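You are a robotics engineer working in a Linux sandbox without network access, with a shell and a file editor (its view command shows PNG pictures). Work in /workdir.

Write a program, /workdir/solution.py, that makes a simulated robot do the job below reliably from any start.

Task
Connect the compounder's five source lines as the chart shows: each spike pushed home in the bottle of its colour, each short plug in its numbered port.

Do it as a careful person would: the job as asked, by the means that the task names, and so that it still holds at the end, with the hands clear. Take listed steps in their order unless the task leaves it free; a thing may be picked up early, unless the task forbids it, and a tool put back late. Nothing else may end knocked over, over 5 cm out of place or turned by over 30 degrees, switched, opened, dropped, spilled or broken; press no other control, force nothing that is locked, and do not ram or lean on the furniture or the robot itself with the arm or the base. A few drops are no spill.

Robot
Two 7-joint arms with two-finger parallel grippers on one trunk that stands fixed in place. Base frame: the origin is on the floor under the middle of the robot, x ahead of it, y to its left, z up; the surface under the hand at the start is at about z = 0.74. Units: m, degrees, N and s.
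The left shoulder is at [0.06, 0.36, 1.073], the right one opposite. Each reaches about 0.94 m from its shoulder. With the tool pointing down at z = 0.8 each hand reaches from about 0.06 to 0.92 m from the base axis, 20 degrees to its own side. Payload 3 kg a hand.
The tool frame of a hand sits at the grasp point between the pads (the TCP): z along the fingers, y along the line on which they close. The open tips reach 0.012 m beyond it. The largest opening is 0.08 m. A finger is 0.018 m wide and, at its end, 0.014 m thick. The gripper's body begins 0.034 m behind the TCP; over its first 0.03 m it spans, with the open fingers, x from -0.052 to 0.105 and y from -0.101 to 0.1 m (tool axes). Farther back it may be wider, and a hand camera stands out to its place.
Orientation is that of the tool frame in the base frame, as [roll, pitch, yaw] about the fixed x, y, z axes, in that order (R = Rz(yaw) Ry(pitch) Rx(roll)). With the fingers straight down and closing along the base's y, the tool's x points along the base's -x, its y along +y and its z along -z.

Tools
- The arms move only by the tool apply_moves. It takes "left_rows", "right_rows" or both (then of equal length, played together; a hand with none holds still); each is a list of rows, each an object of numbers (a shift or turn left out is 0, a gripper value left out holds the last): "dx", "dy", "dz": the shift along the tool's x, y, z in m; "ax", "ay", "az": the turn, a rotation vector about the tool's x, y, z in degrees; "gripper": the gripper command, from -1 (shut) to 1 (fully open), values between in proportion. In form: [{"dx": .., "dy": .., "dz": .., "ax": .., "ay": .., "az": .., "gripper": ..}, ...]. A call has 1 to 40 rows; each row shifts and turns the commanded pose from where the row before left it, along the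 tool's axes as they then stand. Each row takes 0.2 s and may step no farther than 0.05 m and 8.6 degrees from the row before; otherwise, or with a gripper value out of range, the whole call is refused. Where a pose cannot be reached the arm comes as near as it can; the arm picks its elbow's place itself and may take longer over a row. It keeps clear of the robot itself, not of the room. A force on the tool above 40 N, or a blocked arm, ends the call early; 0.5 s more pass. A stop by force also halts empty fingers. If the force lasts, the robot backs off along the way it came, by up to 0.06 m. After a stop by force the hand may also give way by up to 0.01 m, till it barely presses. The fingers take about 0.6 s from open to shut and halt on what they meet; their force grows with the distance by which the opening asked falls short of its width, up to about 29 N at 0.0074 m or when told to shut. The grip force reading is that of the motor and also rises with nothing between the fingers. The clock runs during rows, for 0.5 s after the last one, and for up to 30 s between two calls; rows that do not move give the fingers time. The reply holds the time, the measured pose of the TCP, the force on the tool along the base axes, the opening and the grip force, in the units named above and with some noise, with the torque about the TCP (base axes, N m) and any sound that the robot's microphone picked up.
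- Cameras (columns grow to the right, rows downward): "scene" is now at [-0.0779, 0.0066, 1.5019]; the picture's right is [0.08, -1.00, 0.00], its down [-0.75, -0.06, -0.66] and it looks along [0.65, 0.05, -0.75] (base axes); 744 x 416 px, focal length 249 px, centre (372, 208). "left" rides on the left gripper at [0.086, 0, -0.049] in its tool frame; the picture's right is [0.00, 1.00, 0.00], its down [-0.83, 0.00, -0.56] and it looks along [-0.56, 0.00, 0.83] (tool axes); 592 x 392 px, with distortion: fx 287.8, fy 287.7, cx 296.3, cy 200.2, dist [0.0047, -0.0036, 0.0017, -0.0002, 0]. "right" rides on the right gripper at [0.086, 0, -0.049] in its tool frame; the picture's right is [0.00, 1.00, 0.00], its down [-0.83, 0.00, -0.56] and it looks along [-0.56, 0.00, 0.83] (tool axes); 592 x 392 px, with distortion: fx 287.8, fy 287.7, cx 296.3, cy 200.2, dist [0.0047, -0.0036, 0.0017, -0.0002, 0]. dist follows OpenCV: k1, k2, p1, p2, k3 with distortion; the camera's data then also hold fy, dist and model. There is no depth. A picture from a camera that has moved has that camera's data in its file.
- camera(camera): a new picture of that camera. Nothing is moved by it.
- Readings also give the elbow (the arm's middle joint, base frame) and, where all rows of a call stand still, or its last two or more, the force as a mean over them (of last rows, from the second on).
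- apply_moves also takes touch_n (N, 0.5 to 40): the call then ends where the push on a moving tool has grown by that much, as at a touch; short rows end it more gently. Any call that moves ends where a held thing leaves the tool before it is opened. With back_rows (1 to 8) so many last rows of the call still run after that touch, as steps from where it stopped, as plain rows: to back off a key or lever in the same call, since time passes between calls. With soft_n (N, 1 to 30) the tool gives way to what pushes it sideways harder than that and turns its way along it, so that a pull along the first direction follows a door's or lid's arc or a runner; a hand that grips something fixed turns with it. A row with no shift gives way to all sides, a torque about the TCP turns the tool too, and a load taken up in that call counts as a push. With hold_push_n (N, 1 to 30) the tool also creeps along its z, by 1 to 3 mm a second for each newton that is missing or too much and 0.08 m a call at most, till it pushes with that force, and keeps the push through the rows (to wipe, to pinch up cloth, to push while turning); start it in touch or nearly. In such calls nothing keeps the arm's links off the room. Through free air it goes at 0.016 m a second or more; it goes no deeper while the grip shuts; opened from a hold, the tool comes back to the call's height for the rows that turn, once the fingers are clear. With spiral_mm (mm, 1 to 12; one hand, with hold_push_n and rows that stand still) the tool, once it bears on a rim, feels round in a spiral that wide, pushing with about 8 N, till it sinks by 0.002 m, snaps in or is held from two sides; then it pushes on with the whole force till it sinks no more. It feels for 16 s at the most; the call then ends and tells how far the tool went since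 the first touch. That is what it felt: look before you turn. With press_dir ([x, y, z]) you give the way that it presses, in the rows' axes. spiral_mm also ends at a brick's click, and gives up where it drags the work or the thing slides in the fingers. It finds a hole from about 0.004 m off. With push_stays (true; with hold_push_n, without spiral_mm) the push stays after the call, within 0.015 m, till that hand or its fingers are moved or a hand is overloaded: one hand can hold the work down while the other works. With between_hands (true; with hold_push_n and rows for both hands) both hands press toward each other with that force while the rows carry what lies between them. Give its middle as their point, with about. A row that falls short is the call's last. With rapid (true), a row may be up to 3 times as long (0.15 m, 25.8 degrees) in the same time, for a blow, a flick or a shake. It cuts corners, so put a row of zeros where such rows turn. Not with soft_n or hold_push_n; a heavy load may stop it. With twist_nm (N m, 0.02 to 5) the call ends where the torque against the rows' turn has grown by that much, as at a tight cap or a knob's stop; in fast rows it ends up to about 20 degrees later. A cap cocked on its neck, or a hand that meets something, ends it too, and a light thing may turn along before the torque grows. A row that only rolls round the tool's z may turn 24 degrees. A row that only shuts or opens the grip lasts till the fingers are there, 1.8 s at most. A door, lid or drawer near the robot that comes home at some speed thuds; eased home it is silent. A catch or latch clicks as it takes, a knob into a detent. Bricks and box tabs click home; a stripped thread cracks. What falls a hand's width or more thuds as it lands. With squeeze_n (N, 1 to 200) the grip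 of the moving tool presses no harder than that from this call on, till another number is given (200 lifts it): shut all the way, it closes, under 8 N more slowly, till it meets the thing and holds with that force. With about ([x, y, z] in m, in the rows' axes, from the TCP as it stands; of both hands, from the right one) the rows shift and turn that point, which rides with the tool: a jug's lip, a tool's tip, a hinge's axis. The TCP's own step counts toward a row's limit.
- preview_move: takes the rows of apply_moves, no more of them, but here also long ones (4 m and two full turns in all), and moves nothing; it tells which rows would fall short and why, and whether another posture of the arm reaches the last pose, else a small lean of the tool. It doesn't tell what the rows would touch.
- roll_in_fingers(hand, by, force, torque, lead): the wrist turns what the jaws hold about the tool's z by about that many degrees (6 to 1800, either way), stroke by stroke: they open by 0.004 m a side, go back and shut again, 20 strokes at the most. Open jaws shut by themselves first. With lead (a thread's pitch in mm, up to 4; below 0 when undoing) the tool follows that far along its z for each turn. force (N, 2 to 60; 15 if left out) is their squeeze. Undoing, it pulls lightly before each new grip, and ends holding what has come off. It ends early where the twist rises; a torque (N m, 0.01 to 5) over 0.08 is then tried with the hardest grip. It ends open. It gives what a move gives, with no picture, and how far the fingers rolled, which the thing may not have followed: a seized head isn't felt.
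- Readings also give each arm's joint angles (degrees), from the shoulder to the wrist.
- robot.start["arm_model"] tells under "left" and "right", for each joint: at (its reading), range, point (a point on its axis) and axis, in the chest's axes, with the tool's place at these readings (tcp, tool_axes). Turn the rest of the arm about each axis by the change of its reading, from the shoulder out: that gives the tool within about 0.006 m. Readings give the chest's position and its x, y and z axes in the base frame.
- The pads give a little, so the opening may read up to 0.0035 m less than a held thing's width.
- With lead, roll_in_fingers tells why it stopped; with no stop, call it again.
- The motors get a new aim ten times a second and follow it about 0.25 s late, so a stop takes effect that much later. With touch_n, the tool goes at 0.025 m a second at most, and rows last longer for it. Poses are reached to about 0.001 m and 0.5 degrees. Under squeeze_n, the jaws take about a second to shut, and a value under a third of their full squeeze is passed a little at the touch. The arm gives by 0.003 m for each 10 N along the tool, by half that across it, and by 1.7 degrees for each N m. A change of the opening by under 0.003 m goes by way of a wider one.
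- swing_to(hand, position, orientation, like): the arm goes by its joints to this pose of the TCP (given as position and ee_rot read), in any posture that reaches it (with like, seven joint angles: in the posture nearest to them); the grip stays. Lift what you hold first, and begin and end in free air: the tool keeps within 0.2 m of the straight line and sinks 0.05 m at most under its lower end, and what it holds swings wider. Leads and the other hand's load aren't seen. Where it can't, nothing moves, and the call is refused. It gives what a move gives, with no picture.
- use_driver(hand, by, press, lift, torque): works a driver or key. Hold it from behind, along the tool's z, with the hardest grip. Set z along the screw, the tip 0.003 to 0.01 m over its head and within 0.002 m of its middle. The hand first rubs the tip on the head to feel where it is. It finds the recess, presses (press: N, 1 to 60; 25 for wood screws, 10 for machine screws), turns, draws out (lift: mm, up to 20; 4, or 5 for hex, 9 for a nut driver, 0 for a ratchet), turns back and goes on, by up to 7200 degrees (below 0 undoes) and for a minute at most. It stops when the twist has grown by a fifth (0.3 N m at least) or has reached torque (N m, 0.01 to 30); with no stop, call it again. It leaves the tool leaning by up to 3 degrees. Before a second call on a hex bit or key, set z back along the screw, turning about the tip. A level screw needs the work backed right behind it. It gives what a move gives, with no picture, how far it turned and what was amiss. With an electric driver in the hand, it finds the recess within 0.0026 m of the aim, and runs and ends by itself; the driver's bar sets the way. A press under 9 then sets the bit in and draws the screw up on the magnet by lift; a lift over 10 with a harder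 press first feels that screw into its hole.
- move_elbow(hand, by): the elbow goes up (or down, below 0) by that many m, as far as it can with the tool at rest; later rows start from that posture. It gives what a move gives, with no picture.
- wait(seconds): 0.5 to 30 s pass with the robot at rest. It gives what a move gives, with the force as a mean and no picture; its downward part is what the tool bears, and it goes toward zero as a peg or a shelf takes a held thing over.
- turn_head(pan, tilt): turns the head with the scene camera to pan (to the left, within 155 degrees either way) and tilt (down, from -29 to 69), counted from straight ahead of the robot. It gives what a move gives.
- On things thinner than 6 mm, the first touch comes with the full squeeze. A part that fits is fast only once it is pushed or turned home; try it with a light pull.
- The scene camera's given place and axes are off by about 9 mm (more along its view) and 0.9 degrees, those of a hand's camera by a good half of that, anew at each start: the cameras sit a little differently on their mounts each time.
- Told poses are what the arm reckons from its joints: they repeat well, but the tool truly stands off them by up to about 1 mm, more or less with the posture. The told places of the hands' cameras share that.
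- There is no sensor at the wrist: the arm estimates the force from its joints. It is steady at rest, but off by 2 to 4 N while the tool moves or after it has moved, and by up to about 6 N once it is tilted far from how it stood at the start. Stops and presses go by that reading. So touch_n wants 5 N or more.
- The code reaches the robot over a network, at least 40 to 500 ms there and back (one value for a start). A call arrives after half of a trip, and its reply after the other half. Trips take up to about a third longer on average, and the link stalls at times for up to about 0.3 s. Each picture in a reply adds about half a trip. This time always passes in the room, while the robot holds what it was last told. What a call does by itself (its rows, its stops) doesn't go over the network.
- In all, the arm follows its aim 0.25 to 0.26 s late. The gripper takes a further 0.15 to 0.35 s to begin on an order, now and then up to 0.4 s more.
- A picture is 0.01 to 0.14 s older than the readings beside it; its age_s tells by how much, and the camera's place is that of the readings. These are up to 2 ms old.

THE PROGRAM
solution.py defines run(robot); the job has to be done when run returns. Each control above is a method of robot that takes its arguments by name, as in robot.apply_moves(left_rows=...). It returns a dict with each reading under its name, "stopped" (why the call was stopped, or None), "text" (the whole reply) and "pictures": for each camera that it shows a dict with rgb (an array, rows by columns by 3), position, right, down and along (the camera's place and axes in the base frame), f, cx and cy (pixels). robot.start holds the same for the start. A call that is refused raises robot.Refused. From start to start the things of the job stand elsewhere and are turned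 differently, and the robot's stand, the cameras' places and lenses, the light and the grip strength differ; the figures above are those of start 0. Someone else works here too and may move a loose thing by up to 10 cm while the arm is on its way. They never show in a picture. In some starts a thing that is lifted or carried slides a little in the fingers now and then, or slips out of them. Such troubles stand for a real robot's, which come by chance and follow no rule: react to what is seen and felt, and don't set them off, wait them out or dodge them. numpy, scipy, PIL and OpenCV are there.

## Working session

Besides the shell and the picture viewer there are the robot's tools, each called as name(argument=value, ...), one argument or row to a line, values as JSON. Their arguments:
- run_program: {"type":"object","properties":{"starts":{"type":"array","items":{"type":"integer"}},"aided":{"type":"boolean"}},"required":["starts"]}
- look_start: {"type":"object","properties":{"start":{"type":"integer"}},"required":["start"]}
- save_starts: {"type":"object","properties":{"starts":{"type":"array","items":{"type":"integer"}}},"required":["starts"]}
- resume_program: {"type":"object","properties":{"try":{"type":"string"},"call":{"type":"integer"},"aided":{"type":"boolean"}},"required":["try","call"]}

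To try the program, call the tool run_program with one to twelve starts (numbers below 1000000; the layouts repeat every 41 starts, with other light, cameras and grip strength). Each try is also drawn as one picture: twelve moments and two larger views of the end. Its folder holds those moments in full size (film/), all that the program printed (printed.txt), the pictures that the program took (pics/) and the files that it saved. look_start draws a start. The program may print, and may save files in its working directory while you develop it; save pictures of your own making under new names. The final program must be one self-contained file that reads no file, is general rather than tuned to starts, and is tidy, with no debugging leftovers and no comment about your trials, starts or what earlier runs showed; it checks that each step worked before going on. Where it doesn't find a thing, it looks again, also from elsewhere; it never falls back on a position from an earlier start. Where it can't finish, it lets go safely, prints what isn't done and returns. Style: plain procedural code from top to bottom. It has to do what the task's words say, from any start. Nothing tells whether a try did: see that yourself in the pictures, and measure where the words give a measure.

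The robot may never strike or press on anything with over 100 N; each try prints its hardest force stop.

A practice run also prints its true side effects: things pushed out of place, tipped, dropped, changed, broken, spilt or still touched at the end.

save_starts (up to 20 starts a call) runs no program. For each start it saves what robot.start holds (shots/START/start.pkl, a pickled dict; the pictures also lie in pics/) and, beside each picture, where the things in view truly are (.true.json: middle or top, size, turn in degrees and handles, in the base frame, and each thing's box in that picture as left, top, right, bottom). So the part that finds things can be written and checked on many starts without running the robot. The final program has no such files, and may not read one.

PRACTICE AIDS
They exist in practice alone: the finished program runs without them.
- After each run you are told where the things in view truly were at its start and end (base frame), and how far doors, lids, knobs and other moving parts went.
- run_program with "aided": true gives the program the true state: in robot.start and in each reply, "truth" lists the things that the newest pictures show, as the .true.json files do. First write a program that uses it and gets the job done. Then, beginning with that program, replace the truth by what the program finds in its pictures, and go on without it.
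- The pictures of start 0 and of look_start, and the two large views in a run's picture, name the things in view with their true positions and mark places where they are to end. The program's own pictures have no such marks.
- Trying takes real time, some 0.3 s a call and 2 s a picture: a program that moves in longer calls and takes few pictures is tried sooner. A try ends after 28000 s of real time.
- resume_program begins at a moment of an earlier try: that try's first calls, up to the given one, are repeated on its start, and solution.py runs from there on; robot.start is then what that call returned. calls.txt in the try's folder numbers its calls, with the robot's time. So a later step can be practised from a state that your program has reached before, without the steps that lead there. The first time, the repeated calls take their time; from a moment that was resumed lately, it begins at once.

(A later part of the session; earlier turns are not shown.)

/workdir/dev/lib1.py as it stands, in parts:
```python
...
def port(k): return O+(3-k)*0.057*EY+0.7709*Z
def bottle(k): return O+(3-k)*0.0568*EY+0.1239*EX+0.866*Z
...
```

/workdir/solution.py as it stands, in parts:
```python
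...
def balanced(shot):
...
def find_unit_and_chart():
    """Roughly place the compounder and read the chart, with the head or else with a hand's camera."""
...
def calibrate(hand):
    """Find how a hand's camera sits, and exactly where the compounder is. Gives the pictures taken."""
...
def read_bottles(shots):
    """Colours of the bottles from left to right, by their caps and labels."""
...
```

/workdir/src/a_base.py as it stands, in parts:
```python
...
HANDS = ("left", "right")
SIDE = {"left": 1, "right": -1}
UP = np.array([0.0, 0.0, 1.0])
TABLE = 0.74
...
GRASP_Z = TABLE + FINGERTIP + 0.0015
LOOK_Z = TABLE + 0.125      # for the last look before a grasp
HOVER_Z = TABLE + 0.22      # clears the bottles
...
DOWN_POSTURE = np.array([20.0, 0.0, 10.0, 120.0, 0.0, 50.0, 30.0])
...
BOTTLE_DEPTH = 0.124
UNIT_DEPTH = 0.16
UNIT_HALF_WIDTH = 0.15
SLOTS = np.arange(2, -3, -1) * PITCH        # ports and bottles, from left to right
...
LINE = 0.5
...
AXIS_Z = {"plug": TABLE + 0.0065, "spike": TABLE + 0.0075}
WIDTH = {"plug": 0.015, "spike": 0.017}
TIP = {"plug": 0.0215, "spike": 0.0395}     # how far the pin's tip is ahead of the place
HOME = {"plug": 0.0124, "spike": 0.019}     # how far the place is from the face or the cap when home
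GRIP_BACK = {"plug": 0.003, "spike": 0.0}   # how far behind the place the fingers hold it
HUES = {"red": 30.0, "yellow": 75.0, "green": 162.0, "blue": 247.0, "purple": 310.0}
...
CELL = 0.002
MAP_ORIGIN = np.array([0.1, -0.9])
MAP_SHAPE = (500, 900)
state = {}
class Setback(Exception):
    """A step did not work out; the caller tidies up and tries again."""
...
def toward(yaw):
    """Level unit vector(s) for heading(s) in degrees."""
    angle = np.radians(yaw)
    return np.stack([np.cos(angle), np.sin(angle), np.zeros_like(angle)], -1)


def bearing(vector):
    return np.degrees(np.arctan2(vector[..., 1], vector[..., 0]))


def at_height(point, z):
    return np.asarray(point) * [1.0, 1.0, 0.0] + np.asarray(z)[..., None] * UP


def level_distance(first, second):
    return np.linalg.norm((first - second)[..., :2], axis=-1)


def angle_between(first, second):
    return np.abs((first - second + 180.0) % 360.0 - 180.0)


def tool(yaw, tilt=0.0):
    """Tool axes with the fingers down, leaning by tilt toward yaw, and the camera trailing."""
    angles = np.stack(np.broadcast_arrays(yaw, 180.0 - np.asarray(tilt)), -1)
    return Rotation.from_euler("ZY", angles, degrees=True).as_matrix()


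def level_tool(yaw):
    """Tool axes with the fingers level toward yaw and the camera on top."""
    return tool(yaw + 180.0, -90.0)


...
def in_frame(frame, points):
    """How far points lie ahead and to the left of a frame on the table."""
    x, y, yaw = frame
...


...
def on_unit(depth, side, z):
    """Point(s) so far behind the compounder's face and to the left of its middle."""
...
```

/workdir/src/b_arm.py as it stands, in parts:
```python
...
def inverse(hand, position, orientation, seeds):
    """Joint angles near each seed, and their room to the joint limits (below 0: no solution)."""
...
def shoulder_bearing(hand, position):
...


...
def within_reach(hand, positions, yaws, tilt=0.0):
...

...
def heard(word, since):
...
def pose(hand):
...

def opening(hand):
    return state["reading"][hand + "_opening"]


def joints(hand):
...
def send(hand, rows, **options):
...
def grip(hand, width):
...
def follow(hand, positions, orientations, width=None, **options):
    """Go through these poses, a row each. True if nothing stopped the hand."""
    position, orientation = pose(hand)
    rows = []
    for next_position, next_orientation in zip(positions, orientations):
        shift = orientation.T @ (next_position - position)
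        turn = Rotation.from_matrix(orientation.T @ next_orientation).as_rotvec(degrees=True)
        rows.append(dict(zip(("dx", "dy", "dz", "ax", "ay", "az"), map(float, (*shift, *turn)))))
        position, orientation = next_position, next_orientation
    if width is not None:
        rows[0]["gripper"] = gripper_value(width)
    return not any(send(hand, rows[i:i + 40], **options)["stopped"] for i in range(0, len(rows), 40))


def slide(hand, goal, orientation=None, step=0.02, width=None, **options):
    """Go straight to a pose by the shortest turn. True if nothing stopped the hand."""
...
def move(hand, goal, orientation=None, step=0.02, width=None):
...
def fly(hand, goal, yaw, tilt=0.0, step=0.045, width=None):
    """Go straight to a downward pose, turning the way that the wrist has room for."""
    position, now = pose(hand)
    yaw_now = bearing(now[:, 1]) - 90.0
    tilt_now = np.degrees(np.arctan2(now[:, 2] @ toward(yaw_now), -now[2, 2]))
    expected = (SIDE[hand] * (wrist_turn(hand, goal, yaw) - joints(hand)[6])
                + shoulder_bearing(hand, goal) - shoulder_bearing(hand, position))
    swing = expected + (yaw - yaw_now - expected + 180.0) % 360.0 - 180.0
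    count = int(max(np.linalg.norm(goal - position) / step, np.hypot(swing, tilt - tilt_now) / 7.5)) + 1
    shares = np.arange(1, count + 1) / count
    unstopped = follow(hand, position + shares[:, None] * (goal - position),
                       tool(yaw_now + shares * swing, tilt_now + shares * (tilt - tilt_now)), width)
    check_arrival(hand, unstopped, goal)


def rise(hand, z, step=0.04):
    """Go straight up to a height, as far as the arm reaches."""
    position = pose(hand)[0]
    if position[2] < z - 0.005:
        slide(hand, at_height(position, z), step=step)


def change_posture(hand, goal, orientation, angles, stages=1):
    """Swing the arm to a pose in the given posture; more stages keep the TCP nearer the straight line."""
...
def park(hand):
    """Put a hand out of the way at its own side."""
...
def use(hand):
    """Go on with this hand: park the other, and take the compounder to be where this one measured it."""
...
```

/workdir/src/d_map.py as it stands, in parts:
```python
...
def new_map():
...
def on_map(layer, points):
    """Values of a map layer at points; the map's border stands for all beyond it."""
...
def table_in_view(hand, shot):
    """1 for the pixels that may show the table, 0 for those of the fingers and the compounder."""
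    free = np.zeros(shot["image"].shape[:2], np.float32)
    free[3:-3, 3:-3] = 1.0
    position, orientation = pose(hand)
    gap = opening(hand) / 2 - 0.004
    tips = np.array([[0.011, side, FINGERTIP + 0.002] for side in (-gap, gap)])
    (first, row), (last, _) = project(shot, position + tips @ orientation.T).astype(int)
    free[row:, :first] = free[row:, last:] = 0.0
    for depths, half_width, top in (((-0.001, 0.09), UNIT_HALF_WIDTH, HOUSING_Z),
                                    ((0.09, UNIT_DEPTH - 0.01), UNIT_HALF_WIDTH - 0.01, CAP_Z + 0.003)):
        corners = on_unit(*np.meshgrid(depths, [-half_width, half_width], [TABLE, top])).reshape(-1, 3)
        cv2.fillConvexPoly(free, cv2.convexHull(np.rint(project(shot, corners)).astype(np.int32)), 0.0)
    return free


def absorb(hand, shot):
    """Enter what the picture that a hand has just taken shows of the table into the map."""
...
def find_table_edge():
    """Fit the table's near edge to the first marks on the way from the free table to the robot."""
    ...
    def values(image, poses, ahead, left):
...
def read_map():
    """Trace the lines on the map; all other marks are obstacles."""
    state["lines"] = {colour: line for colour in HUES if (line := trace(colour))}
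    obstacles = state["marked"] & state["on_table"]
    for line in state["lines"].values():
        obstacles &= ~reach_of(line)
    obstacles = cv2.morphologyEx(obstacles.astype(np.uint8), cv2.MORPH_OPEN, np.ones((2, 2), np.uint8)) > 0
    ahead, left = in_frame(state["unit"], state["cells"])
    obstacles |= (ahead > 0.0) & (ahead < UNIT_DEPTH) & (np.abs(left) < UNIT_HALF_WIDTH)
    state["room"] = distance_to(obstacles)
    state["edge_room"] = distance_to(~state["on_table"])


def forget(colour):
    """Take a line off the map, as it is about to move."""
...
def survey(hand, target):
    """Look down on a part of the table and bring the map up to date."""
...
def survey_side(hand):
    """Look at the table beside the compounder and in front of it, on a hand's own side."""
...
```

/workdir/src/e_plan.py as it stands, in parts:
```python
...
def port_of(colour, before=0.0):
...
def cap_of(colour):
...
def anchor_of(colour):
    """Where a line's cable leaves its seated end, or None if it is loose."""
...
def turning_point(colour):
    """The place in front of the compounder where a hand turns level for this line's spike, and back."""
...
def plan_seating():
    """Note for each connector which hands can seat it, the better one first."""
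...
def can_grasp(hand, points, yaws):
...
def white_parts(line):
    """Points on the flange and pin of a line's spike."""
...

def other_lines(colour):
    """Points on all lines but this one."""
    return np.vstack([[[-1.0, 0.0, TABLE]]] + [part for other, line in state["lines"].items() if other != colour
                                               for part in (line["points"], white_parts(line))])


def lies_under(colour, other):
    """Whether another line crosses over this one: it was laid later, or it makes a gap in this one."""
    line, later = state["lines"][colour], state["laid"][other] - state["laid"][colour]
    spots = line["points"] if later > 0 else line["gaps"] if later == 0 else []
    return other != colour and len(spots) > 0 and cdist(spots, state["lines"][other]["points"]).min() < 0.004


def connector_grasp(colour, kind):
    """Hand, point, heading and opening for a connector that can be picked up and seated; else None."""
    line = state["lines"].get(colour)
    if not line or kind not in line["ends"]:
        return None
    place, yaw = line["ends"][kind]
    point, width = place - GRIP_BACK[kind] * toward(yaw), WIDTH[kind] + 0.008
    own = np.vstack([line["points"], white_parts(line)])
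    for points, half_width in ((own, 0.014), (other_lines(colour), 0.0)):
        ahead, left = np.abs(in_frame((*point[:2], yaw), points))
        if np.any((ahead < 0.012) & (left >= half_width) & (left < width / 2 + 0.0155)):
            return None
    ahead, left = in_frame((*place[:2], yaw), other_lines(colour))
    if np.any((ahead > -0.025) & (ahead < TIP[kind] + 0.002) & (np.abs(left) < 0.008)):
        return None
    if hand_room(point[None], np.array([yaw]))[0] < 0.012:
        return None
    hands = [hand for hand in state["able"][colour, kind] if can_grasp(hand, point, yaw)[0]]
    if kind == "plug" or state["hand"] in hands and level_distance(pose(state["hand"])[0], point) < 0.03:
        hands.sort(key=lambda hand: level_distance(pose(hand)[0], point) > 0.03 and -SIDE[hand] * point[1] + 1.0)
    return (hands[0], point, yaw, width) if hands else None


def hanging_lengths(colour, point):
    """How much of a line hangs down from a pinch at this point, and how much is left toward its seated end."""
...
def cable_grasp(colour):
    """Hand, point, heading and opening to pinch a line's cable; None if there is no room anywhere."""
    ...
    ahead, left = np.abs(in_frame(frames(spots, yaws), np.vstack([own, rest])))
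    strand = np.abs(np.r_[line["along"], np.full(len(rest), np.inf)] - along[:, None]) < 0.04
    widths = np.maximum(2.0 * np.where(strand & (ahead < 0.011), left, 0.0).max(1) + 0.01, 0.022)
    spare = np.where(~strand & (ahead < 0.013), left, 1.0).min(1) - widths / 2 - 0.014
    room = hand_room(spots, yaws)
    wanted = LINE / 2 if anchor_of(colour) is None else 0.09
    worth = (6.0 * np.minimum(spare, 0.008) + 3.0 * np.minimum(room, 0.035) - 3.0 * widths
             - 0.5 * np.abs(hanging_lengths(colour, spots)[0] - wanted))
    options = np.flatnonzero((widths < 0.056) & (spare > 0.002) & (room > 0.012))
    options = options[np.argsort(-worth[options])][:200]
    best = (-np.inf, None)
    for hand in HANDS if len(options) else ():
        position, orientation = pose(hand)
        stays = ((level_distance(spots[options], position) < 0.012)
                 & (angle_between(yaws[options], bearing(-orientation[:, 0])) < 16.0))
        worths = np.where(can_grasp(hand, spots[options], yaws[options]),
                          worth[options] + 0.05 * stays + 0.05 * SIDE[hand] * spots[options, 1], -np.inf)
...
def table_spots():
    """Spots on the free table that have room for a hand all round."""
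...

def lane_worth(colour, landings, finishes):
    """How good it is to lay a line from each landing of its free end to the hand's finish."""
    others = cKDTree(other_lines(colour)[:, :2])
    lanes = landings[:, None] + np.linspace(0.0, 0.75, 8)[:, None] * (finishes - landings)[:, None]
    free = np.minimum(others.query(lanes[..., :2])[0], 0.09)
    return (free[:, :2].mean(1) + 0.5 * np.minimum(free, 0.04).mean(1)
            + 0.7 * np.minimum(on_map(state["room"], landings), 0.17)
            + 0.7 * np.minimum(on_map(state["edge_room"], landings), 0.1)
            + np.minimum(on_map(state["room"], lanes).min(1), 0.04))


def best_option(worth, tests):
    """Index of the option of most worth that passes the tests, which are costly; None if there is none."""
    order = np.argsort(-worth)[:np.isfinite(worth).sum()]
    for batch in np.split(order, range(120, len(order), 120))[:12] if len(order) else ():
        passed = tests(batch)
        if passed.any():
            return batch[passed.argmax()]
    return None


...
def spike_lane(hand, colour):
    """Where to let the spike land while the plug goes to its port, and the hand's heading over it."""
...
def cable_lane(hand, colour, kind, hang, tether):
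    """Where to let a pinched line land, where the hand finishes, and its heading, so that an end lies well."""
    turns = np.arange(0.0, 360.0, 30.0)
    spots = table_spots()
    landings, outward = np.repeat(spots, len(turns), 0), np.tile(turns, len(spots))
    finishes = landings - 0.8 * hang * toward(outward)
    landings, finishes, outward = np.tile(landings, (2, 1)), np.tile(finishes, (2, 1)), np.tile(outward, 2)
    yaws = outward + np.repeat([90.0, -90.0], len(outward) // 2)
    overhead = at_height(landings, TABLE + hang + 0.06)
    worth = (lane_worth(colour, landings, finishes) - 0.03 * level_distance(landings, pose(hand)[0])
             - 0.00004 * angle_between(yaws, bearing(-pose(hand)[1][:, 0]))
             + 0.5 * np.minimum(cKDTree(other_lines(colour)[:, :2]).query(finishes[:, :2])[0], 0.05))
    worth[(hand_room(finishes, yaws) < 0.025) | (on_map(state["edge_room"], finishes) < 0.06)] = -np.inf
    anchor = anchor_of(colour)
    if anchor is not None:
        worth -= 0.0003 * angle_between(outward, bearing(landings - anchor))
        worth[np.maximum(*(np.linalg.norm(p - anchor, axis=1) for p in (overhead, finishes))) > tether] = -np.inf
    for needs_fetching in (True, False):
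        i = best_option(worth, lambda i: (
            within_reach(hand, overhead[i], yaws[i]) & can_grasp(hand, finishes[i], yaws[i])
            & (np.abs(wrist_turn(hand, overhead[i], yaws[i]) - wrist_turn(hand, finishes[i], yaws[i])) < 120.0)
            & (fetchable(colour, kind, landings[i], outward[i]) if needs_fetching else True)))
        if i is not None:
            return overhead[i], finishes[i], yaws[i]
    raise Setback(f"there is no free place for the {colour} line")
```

View /workdir/v/a.png

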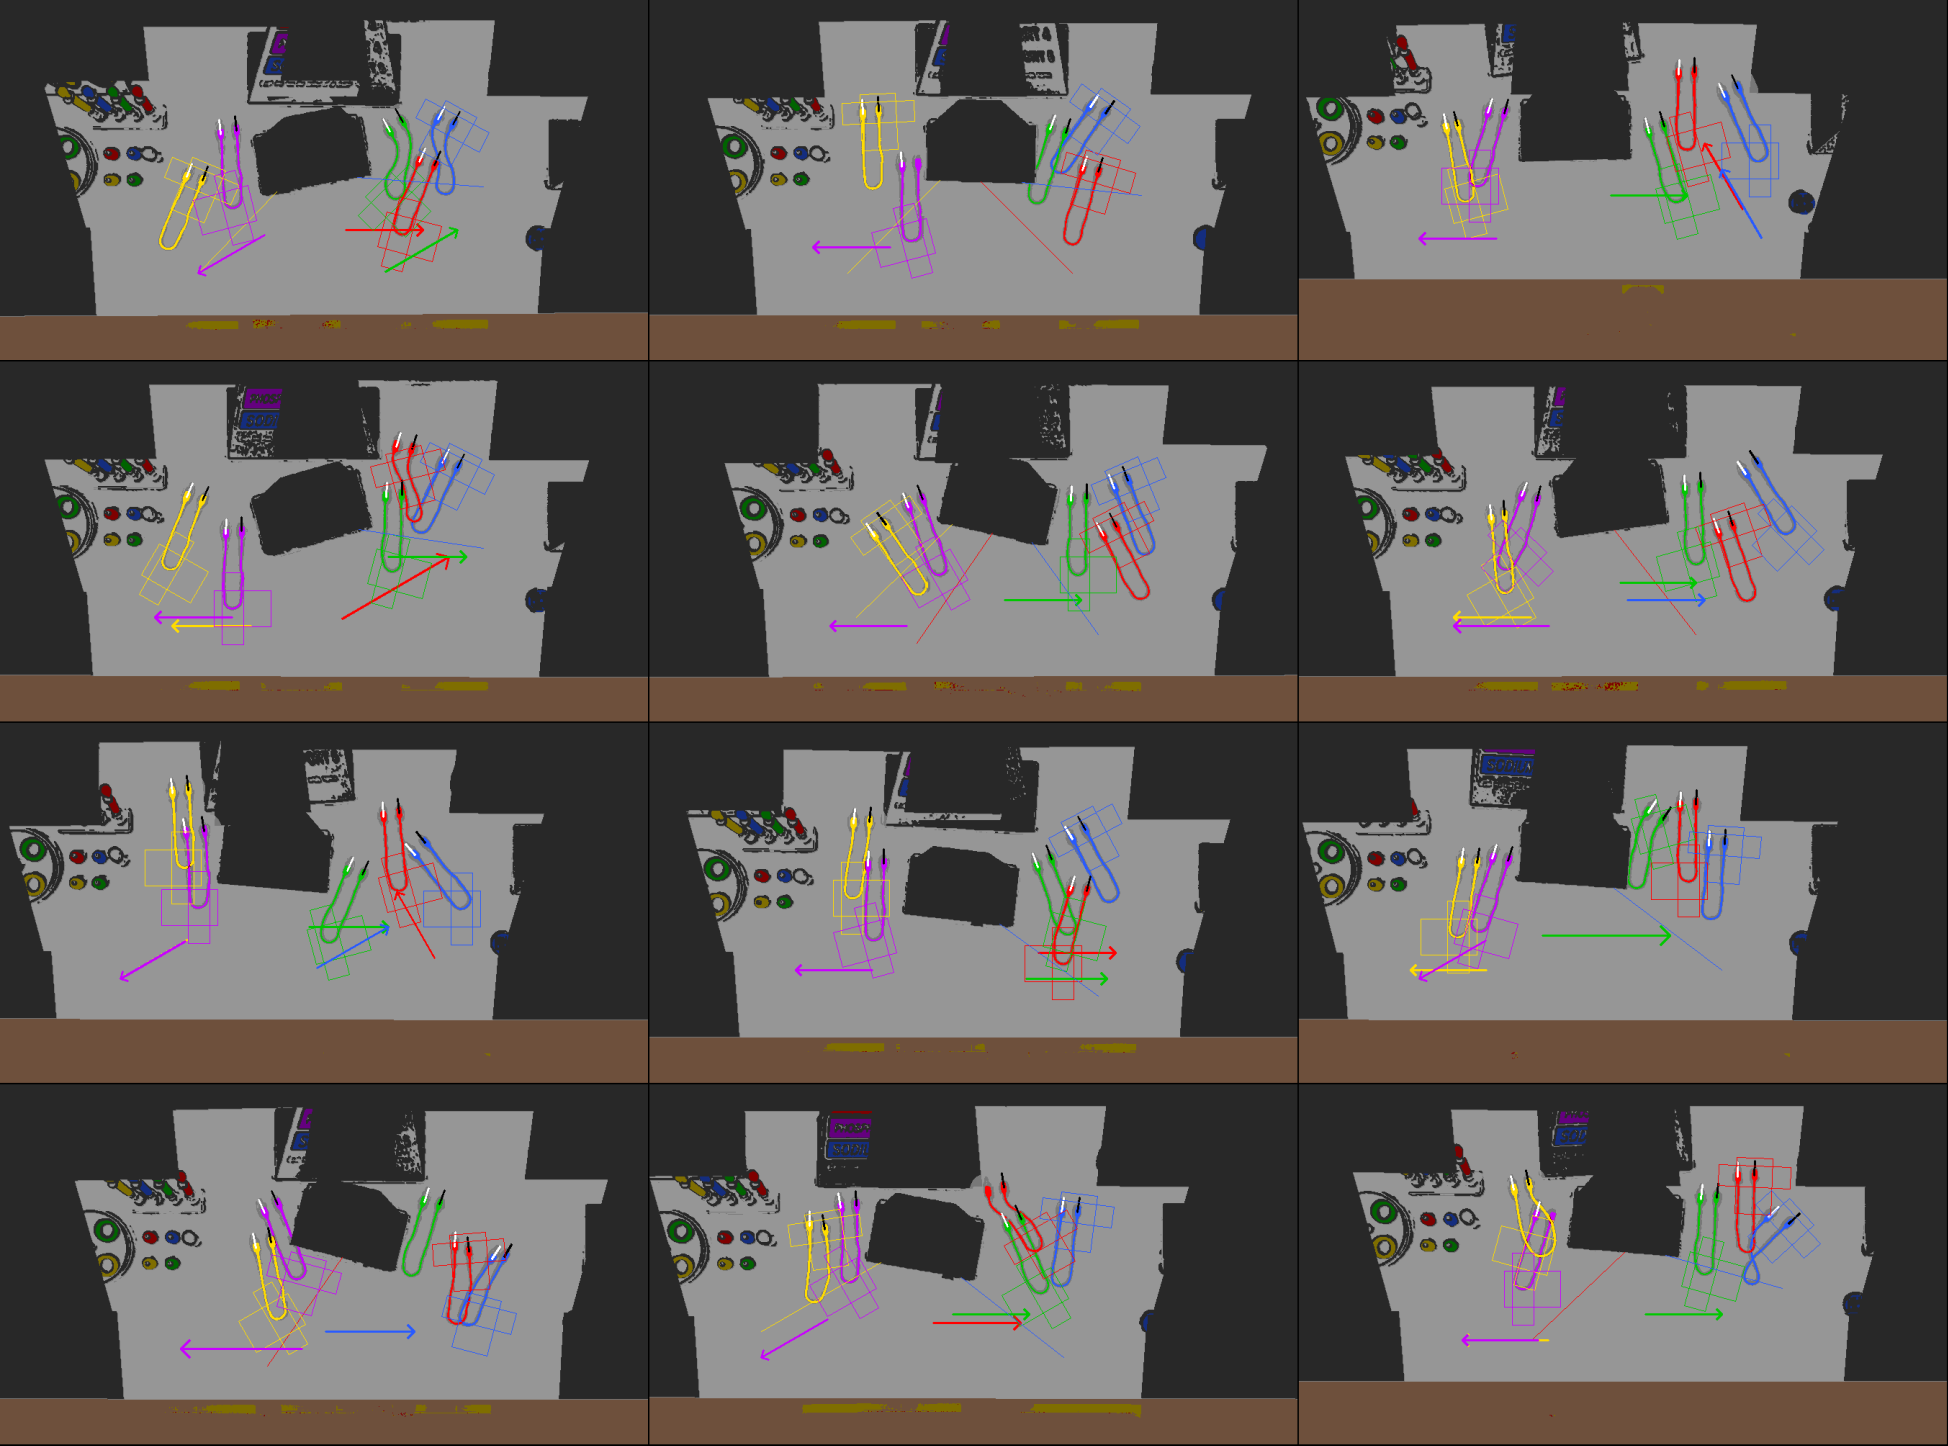

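```bash
cd /workdir && python - <<'E'
d=open('src/d_map.py').read()
old=d[d.index('    ahead, left = in_frame(state["unit"], state["cells"])'):d.index('    state["room"] = ')]
d=d.replace(old,'''    depth, side = in_frame(state["unit"], state["cells"])
    for margin, solid in ((0.016, False), (0.0, True)):     # the compounder's own outline is known better
        half_width = np.where(solid & (depth > HOUSING_DEPTH), UNIT_HALF_WIDTH - 0.012, UNIT_HALF_WIDTH + margin)
        obstacles[(depth > -margin) & (depth < UNIT_DEPTH + margin) & (np.abs(side) < half_width)] = solid
''').replace("(((-0.001, 0.09), UNIT","(((-0.001, HOUSING_DEPTH), UNIT").replace("((0.09, UNIT_DEPTH - 0.01)","((HOUSING_DEPTH, UNIT_DEPTH - 0.01)")
open('src/d_map.py','w').write(d)
a=open('src/a_base.py').read()
a=a.replace("UNIT_DEPTH = 0.16\n","HOUSING_DEPTH = 0.09\nUNIT_DEPTH = 0.16\n")
open('src/a_base.py','w').write(a)
e=open('src/e_plan.py').read()
old=e[e.index('def other_lines'):e.index('def lies_under')]
e=e.replace(old,'''def points_of(colours):
    """Points on these lines, and one far away so that there is always a nearest."""
    lines = [line for colour, line in state["lines"].items() if colour in colours]
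    return np.vstack([[[-1.0, 0.0, TABLE]]] + [line["points"] for line in lines] + [white_parts(line) for line in lines])


def other_lines(colour):
    return points_of(set(HUES) - {colour})


def gap_to(points, places):
    return cKDTree(points[:, :2]).query(places[..., :2])[0]


''')
old=e[e.index('def lane_worth'):e.index('def best_option')]
e=e.replace(old,'''def lane_worth(colour, landings, finishes):
    """How good it is to lay a line from each landing of its free end to the hand's finish."""
    lanes = landings[:, None] + np.linspace(0.0, 0.9, 10)[:, None] * (finishes - landings)[:, None]
    free = gap_to(other_lines(colour), lanes)
    loose = gap_to(points_of([other for other in HUES if other != colour and anchor_of(other) is None]), lanes)
    return (np.minimum(free[:, :2], 0.09).mean(1) + 0.5 * np.minimum(free, 0.04).mean(1)
            + 2.0 * np.minimum(loose.min(1), 0.05) + 0.7 * np.minimum(on_map(state["room"], landings), 0.17)
            + 0.7 * np.minimum(on_map(state["edge_room"], landings), 0.1)
            + np.minimum(on_map(state["room"], lanes).min(1), 0.04))


''')
e=e.replace('cKDTree(other_lines(colour)[:, :2]).query(finishes[:, :2])[0]','gap_to(other_lines(colour), finishes)')
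e=e.replace('(spare > 0.002) & (room > 0.012))','(spare > 0.002) & (room > 0.007))')
e+='''

def resting_place(hand, colour):
    """A free spot near a hand where it can put down what it holds of a line."""
    position, orientation = pose(hand)
    spots = table_spots()
    worth = np.minimum(gap_to(other_lines(colour), spots), 0.06) - 0.2 * level_distance(spots, position)
    if anchor_of(colour) is not None:
        worth[level_distance(spots, anchor_of(colour)) > 0.28] = -np.inf
    i = best_option(worth, lambda i: can_grasp(hand, spots[i], bearing(orientation[:, 1]) - 90.0))
    return position if i is None else spots[i]
'''
open('src/e_plan.py','w').write(e)
E
cat > src/f_work.py <<'E'


# ---------------------------------------------------------------- picking up and putting down

def pick_up(colour, part, plan):
    """Close a hand on a connector or the cable, after a close look has borne the plan out. Gives the grasp."""
    grasp = plan()
    for _ in range(4):
        if grasp is None:
            break
        hand, point, yaw, width = grasp
        use(hand)
        state["last_place"] = point
        if level_distance(pose(hand)[0], point) > 0.03 or angle_between(heading(hand), yaw) > 20.0:
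            rise(hand, HOVER_Z)
            fly(hand, at_height(point, HOVER_Z), yaw, width=width)
        move(hand, at_height(point, LOOK_Z), tool(yaw), step=0.03)
        absorb(hand, take(hand))
        read_map()
        grasp = plan()
        if grasp and grasp[0] == hand and level_distance(grasp[1], point) < 0.015 and angle_between(grasp[2], yaw) < 20.0:
            close_on(colour, part, *grasp)
            return grasp
    raise Setback(f"the {colour} {part} cannot be taken where it lies now")


def close_on(colour, part, hand, point, yaw, width):
    """Go down to the table with the fingers round a part and close them."""
    move(hand, at_height(point, GRASP_Z + 0.05), tool(yaw), step=0.03, width=width)
    move(hand, at_height(point, GRASP_Z + 0.022), tool(yaw), step=0.015)
    slide(hand, at_height(point, GRASP_Z), tool(yaw), step=0.004, touch_n=8.0)
    if part == "cable":
        slide(hand, at_height(point, GRASP_Z - 0.004), step=0.001, touch_n=6.0)
        slide(hand, pose(hand)[0] + 0.0005 * UP)
    if pose(hand)[0][2] > GRASP_Z + 0.0015:
        raise Setback(f"a finger came down on something beside the {colour} {part}")
    grip(hand, 0.0)
    low, high = (0.001, 0.005) if part == "cable" else (WIDTH[part] - 0.0055, WIDTH[part] + 0.0015)
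    if not low < opening(hand) < high:
        raise Setback(f"the fingers did not close on the {colour} {part}")
    state["held"] = (colour, opening(hand))
    state["laid"][colour] = max(state["laid"].values()) + 1


def check_hold(hand):
    colour, width = state["held"]
    if opening(hand) < max(width - 0.003, 0.0008):
        raise Setback(f"the {colour} line slipped out of the fingers")


def let_go(hand, width=0.03):
    grip(hand, width)
    state["held"] = None


def hoist(hand, overhead, yaw):
    """Lift a line till it hangs free, and take it round the compounder's front to a point overhead."""
    position = pose(hand)[0]
    move(hand, position + 0.08 * UP)
    inward = toward(shoulder_bearing(hand, position) + 180.0)
    tops = at_height(position + np.arange(0.0, 0.4, 0.03)[:, None] * inward, overhead[2])
    top = tops[within_reach(hand, tops, heading(hand)).argmax()]
    fly(hand, top, heading(hand), step=0.035)
    front = on_unit(-0.12, np.array([-1.0, 1.0]) * UNIT_HALF_WIDTH, 0.0)[:, 0].min()
    if top[0] > front and on_map(state["room"], np.linspace(top, overhead, 20)).min() < 0.1:
        fly(hand, np.array([front, top[1], top[2]]), heading(hand), step=0.03)
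    fly(hand, overhead, yaw, step=0.03)
    keep(state["robot"].wait(seconds=1.0))
    check_hold(hand)


def shift_line(colour, kind):
    """Pinch a line's cable and lay it out afresh, so that this end can be picked up."""
    hand, point, _, _ = pick_up(colour, "cable", lambda: cable_grasp(colour))
    hang, tether = (float(np.squeeze(length)) for length in hanging_lengths(colour, point))
    forget(colour)
    overhead, finish, yaw = cable_lane(hand, colour, kind, hang, tether)
    if anchor_of(colour) is None:
        hoist(hand, overhead, yaw)
    else:
        inward = toward(bearing(anchor_of(colour) - point))
        move(hand, pose(hand)[0] + 0.08 * UP + 0.03 * inward)
        fly(hand, overhead, yaw, step=0.025)
    move(hand, at_height(overhead, TABLE + hang - 0.035), step=0.025)
    move(hand, at_height(finish, GRASP_Z + 0.04), step=0.025)
    move(hand, at_height(finish, GRASP_Z + 0.016), step=0.012)
    let_go(hand)
    survey(hand, at_height((overhead + finish) / 2, TABLE))


# ---------------------------------------------------------------- seating

def push_home(hand, colour, kind, home):
    """Feel for the hole with the held connector and push till it snaps."""
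    check_hold(hand)
    since = len(state["sounds"])
    press = dict(hold_push_n=18.0, press_dir=[-1.0, 0.0, 0.0])

    def short():
        position, orientation = pose(hand)
        return (position - home) @ orientation[:, 0]
    send(hand, [{}] * 3, spiral_mm=4.0, **press)
    for _ in range(3):
        if heard("snap", since) or short() > 0.6 * (TIP[kind] - HOME[kind]):
            break
        send(hand, [{}] * 5, **press)
    log("push", colour, kind, "short", round(short(), 4), state["sounds"][since:])
    if not heard("snap", since):
        raise Setback(f"the {colour} {kind} did not snap home")
    state["seated"].add((colour, kind))
    let_go(hand)


def seat_plug(colour):
    """Pick up a plug, lay the rest of its line out in front of the compounder, and push it into its port."""
    hand, _, _, _ = pick_up(colour, "plug", lambda: connector_grasp(colour, "plug"))
    above_axis = (pose(hand)[0][2] - AXIS_Z["plug"]) * UP
    forget(colour)
    yaw = state["unit"][2]

    def before_port(distance):
        return port_of(colour, distance + GRIP_BACK["plug"]) + above_axis
    overhead = before_port(0.2)
    if anchor_of(colour) is None:
        overhead, lane_yaw = spike_lane(hand, colour)
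        hoist(hand, overhead, lane_yaw)
        move(hand, overhead - 0.09 * UP)
    else:
        rise(hand, LOOK_Z)
    fly(hand, before_port(0.05) + 0.05 * UP, yaw, step=0.025)
    move(hand, before_port(0.042), tool(yaw))
    slide(hand, before_port(TIP["plug"] + 0.0045), tool(yaw), step=0.004, touch_n=10.0)
    push_home(hand, colour, "plug", before_port(HOME["plug"]))
    slide(hand, pose(hand)[0] + 0.05 * UP)
    survey(hand, at_height(0.75 * overhead + 0.25 * port_of(colour), TABLE))


def seat_spike(colour):
    """Pick up a spike, turn the hand level so that it points down, and push it into its bottle."""
    hand, point, _, _ = pick_up(colour, "spike", lambda: connector_grasp(colour, "spike"))
    yaw, angles, _ = state["level"][hand, colour]
    ahead, level = toward(yaw), level_tool(yaw)
    cap = cap_of(colour) - (pose(hand)[0][2] - AXIS_Z["spike"]) * ahead
    forget(colour)
    inward = toward(bearing(turning_point(colour) - point))
    move(hand, pose(hand)[0] + 0.04 * UP + 0.01 * inward)
    move(hand, pose(hand)[0] + 0.07 * UP + 0.06 * inward, step=0.03)
    fly(hand, turning_point(colour), state["unit"][2], step=0.035)
    change_posture(hand, turning_point(colour), level, angles, stages=3)
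    check_hold(hand)
    move(hand, cap - 0.05 * ahead + 0.075 * UP, level)
    move(hand, cap + 0.06 * UP, level)
    slide(hand, cap + (TIP["spike"] + 0.003) * UP, level, step=0.004, touch_n=10.0)
    push_home(hand, colour, "spike", cap + HOME["spike"] * UP)
    leave_bottle(hand, colour)


def leave_bottle(hand, colour):
    """Draw a level hand back from the bottles and turn its fingers down again."""
    position, orientation = pose(hand)
    if in_frame(state["unit"], position)[0] > 0.0:
        slide(hand, position - 0.035 * orientation[:, 2], step=0.015)
    place, yaw = turning_point(colour), state["unit"][2]
    if not state["held"]:
        place = place + 0.05 * UP
    slide(hand, place)
    angles = inverse(hand, place, tool(yaw), DOWN_POSTURE)[0][0]
    change_posture(hand, place, tool(yaw), angles, stages=3 if state["held"] else 1)


def tidy_up(colour):
    """After a setback: bring the working hand back to pointing down, empty and above the table."""
    hand = state["hand"]
    if state["held"] and opening(hand) < 0.0008:
        state["held"] = None
    position, orientation = pose(hand)
    if state["held"] and in_frame(state["unit"], position)[0] > -0.05 and on_map(state["room"], position) < 0.05:
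        slide(hand, position + 0.03 * orientation[:, 0], step=0.01)
    elif not state["held"] and opening(hand) < 0.02:
        let_go(hand, max(0.024, opening(hand) + 0.01))
    if orientation[2, 2] > -0.8:
        leave_bottle(hand, colour)
    if state["held"]:
        rise(hand, GRASP_Z + 0.08)
        spot = resting_place(hand, colour)
        fly(hand, at_height(spot, GRASP_Z + 0.08), heading(hand), step=0.025)
        move(hand, at_height(spot, GRASP_Z + 0.025))
        slide(hand, at_height(spot, GRASP_Z + 0.003), step=0.004, touch_n=8.0)
        let_go(hand)
        state["last_place"] = spot
    rise(hand, HOVER_Z)
E
cat > src/z_main.py <<'E'


# ---------------------------------------------------------------- the job

def begin(robot):
    start = robot.start
    state.update(robot=robot, reading=start, sounds=[], model=start["arm_model"], lens={},
                 chest=np.array(start["chest position"]), chest_axes=np.array(start["chest axes"]).T,
                 mount={camera: np.zeros(6) for camera in ("scene",) + HANDS}, units={}, hand="left",
                 seated=set(), laid=dict.fromkeys(HUES, 0), setbacks=dict.fromkeys(HUES, 0), held=None,
                 last_place=np.array([0.4, 0.0, TABLE]))
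    for hand in HANDS:
        position, orientation = pose(hand)
        camera = start["pictures"][hand]
        state["lens"][hand] = (orientation.T @ (camera["position"] - position), orientation.T @ camera["along"])
    new_map()


def get_bearings():
    """Read the chart and the bottles, calibrate both hands and map the table."""
    for hand in HANDS:
        park(hand)
    state["chart"] = find_unit_and_chart()
    for hand in HANDS:
        state["bottles"] = read_bottles(calibrate(hand))
        survey_side(hand)
    find_table_edge()
    read_map()
    plan_seating()


def look_for(colour, kind):
    """Look over the table, beginning where the hand last worked, till a line shows with this end."""
    middle = state["unit"][1]
    places = [np.array([x, middle + y, TABLE]) for x, y in ((0.4, 0.0), (0.38, 0.3), (0.68, 0.31), (0.38, -0.3),
                                                            (0.68, -0.31))]
    places.sort(key=lambda place: level_distance(place, state["last_place"]))
    for place in [at_height(state["last_place"], TABLE)] + places:
        hand = state["hand"] if abs(place[1]) < 0.15 and place[0] < 0.55 else HANDS[int(place[1] < 0.0)]
        survey(hand, place)
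        line = state["lines"].get(colour)
        if line and (kind in line["ends"] or line["along"].max() > 0.7 * LINE):
            return


def open_ends():
    """The connectors that are not seated yet: plugs before spikes."""
    return [(colour, kind) for kind in ("plug", "spike") for colour in state["chart"]
            if (colour, kind) not in state["seated"]]


def next_end():
    """The open end to work on: of a line that lies on top, can be picked up as it is, and was laid last."""
    ends = open_ends()

    def cost(end):
        colour, kind = end
        if colour not in state["lines"]:
            return 2.0 + 2.0 * state["setbacks"][colour]
        covered = any(lies_under(colour, other) for other in state["lines"] if (other, kind) in ends)
        awkward = 0.0 if connector_grasp(colour, kind) else 1.0 if cable_grasp(colour) else 5.0
        return 3.0 * covered + awkward + 0.8 * state["setbacks"][colour] - 0.01 * state["laid"][colour]
    return min((end for end in ends if end[1] == ends[0][1]), key=cost)


def work_on(colour, kind):
    if colour not in state["lines"]:
        look_for(colour, kind)
    if not connector_grasp(colour, kind):
        shift_line(colour, kind)
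    elif kind == "plug":
        seat_plug(colour)
    else:
        seat_spike(colour)


def run(robot):
    begin(robot)
    get_bearings()
    for _ in range(40):
        if not open_ends():
            break
        colour, kind = next_end()
        try:
            work_on(colour, kind)
        except (Setback, robot.Refused) as setback:
            print(f"Trying again: {setback}.")
            state["setbacks"][colour] += 1
            if sum(state["setbacks"].values()) > 8:
                break
            tidy_up(colour)
            forget(colour)
            look_for(colour, kind)
    for hand in HANDS:
        park(hand)
    for colour, kind in open_ends():
        print(f"Not done: the {colour} {kind} is not seated.")
E
python - <<'E'
b=open('/workdir/src/b_arm.py').read()
b=b.replace('''def opening(hand):''','''def heading(hand):
    """The way in which a connector points that a downward hand holds."""
    return bearing(pose(hand)[1][:, 1]) - 90.0


def opening(hand):''').replace("yaw_now = bearing(now[:, 1]) - 90.0","yaw_now = heading(hand)")
open('/workdir/src/b_arm.py','w').write(b)
e=open('/workdir/src/e_plan.py').read()
e=e.replace('''        position, orientation = pose(hand)
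        stays = ((level_distance(spots[options], position) < 0.012)
                 & (angle_between(yaws[options], bearing(-orientation[:, 0])) < 16.0))
''','''        stays = ((level_distance(spots[options], pose(hand)[0]) < 0.012)
                 & (angle_between(yaws[options], heading(hand)) < 16.0))
''').replace("bearing(-pose(hand)[1][:, 0])","heading(hand)").replace('''    position, orientation = pose(hand)
    spots = table_spots()''','''    position = pose(hand)[0]
    spots = table_spots()''').replace("bearing(orientation[:, 1]) - 90.0","heading(hand)")
old=e[e.index('    if kind == "plug" or state["hand"]'):e.index('    return (hands[0], point')]
e=e.replace(old,'''    if kind == "plug":
        hands.sort(key=lambda hand: -SIDE[hand] * point[1])
    hands.sort(key=lambda hand: level_distance(pose(hand)[0], point) > 0.03)
''')
open('/workdir/src/e_plan.py','w').write(e)
E
cat > dev/dbg.py <<'E'


# ------------------------------------------------------------ development only
import pickle, time, functools, traceback
np.set_printoptions(precision=4,suppress=True,linewidth=200)
LOG=open('log.txt','w',buffering=1); NSHOT=[0]; NMAP=[0]
def log(*a): print(f"[{state['reading']['t']:.0f}]",*a,file=LOG)
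def take(camera):
    r=state['robot'].camera(camera=camera); shot=dict(r['pictures'][camera],camera=camera); NSHOT[0]+=1
    state['truth']=r.get('truth')
    pickle.dump(dict(shot=shot,truth=r.get('truth'),reading={k:v for k,v in state['reading'].items() if k not in('pictures','truth')},
        unit=state.get('unit'),mount=dict(state['mount']),seated=set(state['seated'])),open(f's{NSHOT[0]:03d}.pkl','wb'))
    log('   shot',NSHOT[0],camera)
    return balanced(shot)
COL=dict(red=(255,0,0),yellow=(255,220,0),green=(0,200,0),blue=(40,90,255),purple=(200,0,255))
def mapview():
    im=np.full(MAP_SHAPE+(3,),150,np.uint8); im[state['marked']]=120; im[state['room']==0]=40; im[~state['on_table']]=(110,80,60)
    for c in HUES: im[state['coloured'][c]]=np.array(COL[c])//2
    px=lambda p:(int(round((p[1]-MAP_ORIGIN[1])/CELL)),int(round((p[0]-MAP_ORIGIN[0])/CELL)))
    for c,l in state['lines'].items(): im[l['mask']]=COL[c]
    for c,l in state['lines'].items():
        for k,(p,h) in l['ends'].items(): cv2.line(im,px(p),px(p+0.04*toward(h)),(255,255,255) if k=='spike' else (0,0,0),2)
    return im
_read_map=read_map
def read_map():
    _read_map(); cv2.imwrite(f'm{NSHOT[0]:03d}.png',mapview()[::-1,::-1,::-1])
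_keep=keep
def keep(reply):
    _keep(reply)
    ex=[l for l in reply['text'].splitlines() if l.startswith('heard')]
    if reply['stopped'] or ex: log('   !',reply['stopped'],ex,np.array(reply[state['hand']+'_position']),reply[state['hand']+'_force'])
    return reply
def traced(name,show=False):
    f=globals()[name]
    def g(*a,**k):
        if not show: log(name,*[x for x in a if not callable(x)])
        try: r=f(*a,**k)
        except Exception as e:
            if not getattr(e,'told',0): log('  FAIL in',name,type(e).__name__,e,pose(state['hand'])[0],joints(state['hand']),opening(state['hand'])); e.told=1
            raise
        if show: log('  ',name,'->',r)
        return r
    globals()[name]=g
for n in ('seat_plug','seat_spike','shift_line','tidy_up','look_for','leave_bottle'): traced(n)
for n in ('spike_lane','cable_lane','hoist','close_on'): traced(n,True)
_close_on=close_on
def close_on(colour,part,hand,point,yaw,width):
    o=''
    for t in state['truth'] or []:
        if t['name']==f'{colour} line {part}':
            ht=(t['yaw']+90-yaw+90)%180-90+yaw; e=point+GRIP_BACK[part]*toward(yaw)-(np.array(t['centre'])-toward(ht)*(0.004 if part=='plug' else 0.013))
            o=f"err {e@toward(ht)*1e3:.1f} {e@toward(ht+90)*1e3:.1f} {yaw-ht:.0f} z {t['centre'][2]} tilt {t.get('tilt')}"
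    log('   grasp',hand,point[:2],round(yaw),round(width,3),o)
    _close_on(colour,part,hand,point,yaw,width); log('   closed',opening(hand),pose(hand)[0][2].round(4))
E
cat > dev/build.sh <<'E'
cd /workdir; cat src/*.py dev/dbg.py $@ > solution.py; python -m pyflakes solution.py 2>/dev/null | grep -v -e redefinition -e 'imported but'; python -m py_compile solution.py
E
sh dev/build.sh; python dev/t4.py
```

```text
0 0.7s rl,rl,lr,lr,lr, | r pinch r w0.022 h0.27 | y direct l | g pinch r w0.024 h0.29 | b direct r | p pinch l w0.022 h0.26 0.5s
1 0.6s rl,rl,lr,lr,lr, | r direct r | y direct l | g NONE | b<g direct r | p pinch l w0.022 h0.27 0.5s
2 0.6s l,rl,rl,rl,rl, | r pinch r w0.022 h0.26 | y<p pinch l w0.022 h0.26 | g pinch r w0.022 h0.27 | b pinch r w0.023 h0.28 | p<y pinch l w0.024 h0.27 0.5s
4 0.7s lr,lr,lr,lr,lr, | r pinch r w0.022 h0.43 | y pinch l w0.022 h0.27 | g pinch r w0.022 h0.27 | b<r direct r | p pinch l w0.022 h0.27 0.5s
5 0.7s rl,rl,lr,rl,lr, | r direct r | y direct l | g pinch r w0.022 h0.27 | b direct r | p pinch l w0.022 h0.27 0.5s
6 0.6s rl,rl,lr,lr,lr, | r direct r | y pinch l w0.022 h0.27 | g pinch r w0.022 h0.26 | b pinch r w0.022 h0.27 | p<y pinch l w0.022 h0.33 0.4s
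9 0.6s l,rl,rl,rl,rl, | r pinch r w0.022 h0.26 | y<p pinch l w0.028 h0.27 | g pinch r w0.022 h0.27 | b pinch r w0.022 h0.29 | p pinch l w0.022 h0.27 0.5s
10 0.6s rl,rl,rl,rl,lr, | r pinch r w0.022 h0.27 | y pinch l w0.022 h0.26 | g<r pinch r w0.022 h0.28 | b direct r | p pinch l w0.022 h0.26 0.5s
16 0.6s l,rl,rl,rl,rl, | r pinch r w0.022 h0.26 | y direct l | g pinch r w0.031 h0.44 | b direct r | p pinch l w0.022 h0.27 0.5s
17 0.6s rl,rl,rl,rl,lr, | r<b direct r | y pinch l w0.023 h0.27 | g pinch r w0.029 h0.43 | b<r pinch r w0.022 h0.31 | p<y pinch l w0.024 h0.42 0.4s
18 0.6s rl,rl,rl,rl,rl, | r pinch r w0.022 h0.30 | y direct l | g<r pinch r w0.022 h0.27 | b direct r | p pinch l w0.022 h0.27 0.4s
19 0.6s rl,rl,lr,rl,lr, | r<b direct r | y pinch l w0.024 h0.30 | g pinch r w0.024 h0.26 | b<r direct r | p<y pinch l w0.022 h0.26 0.5s
```

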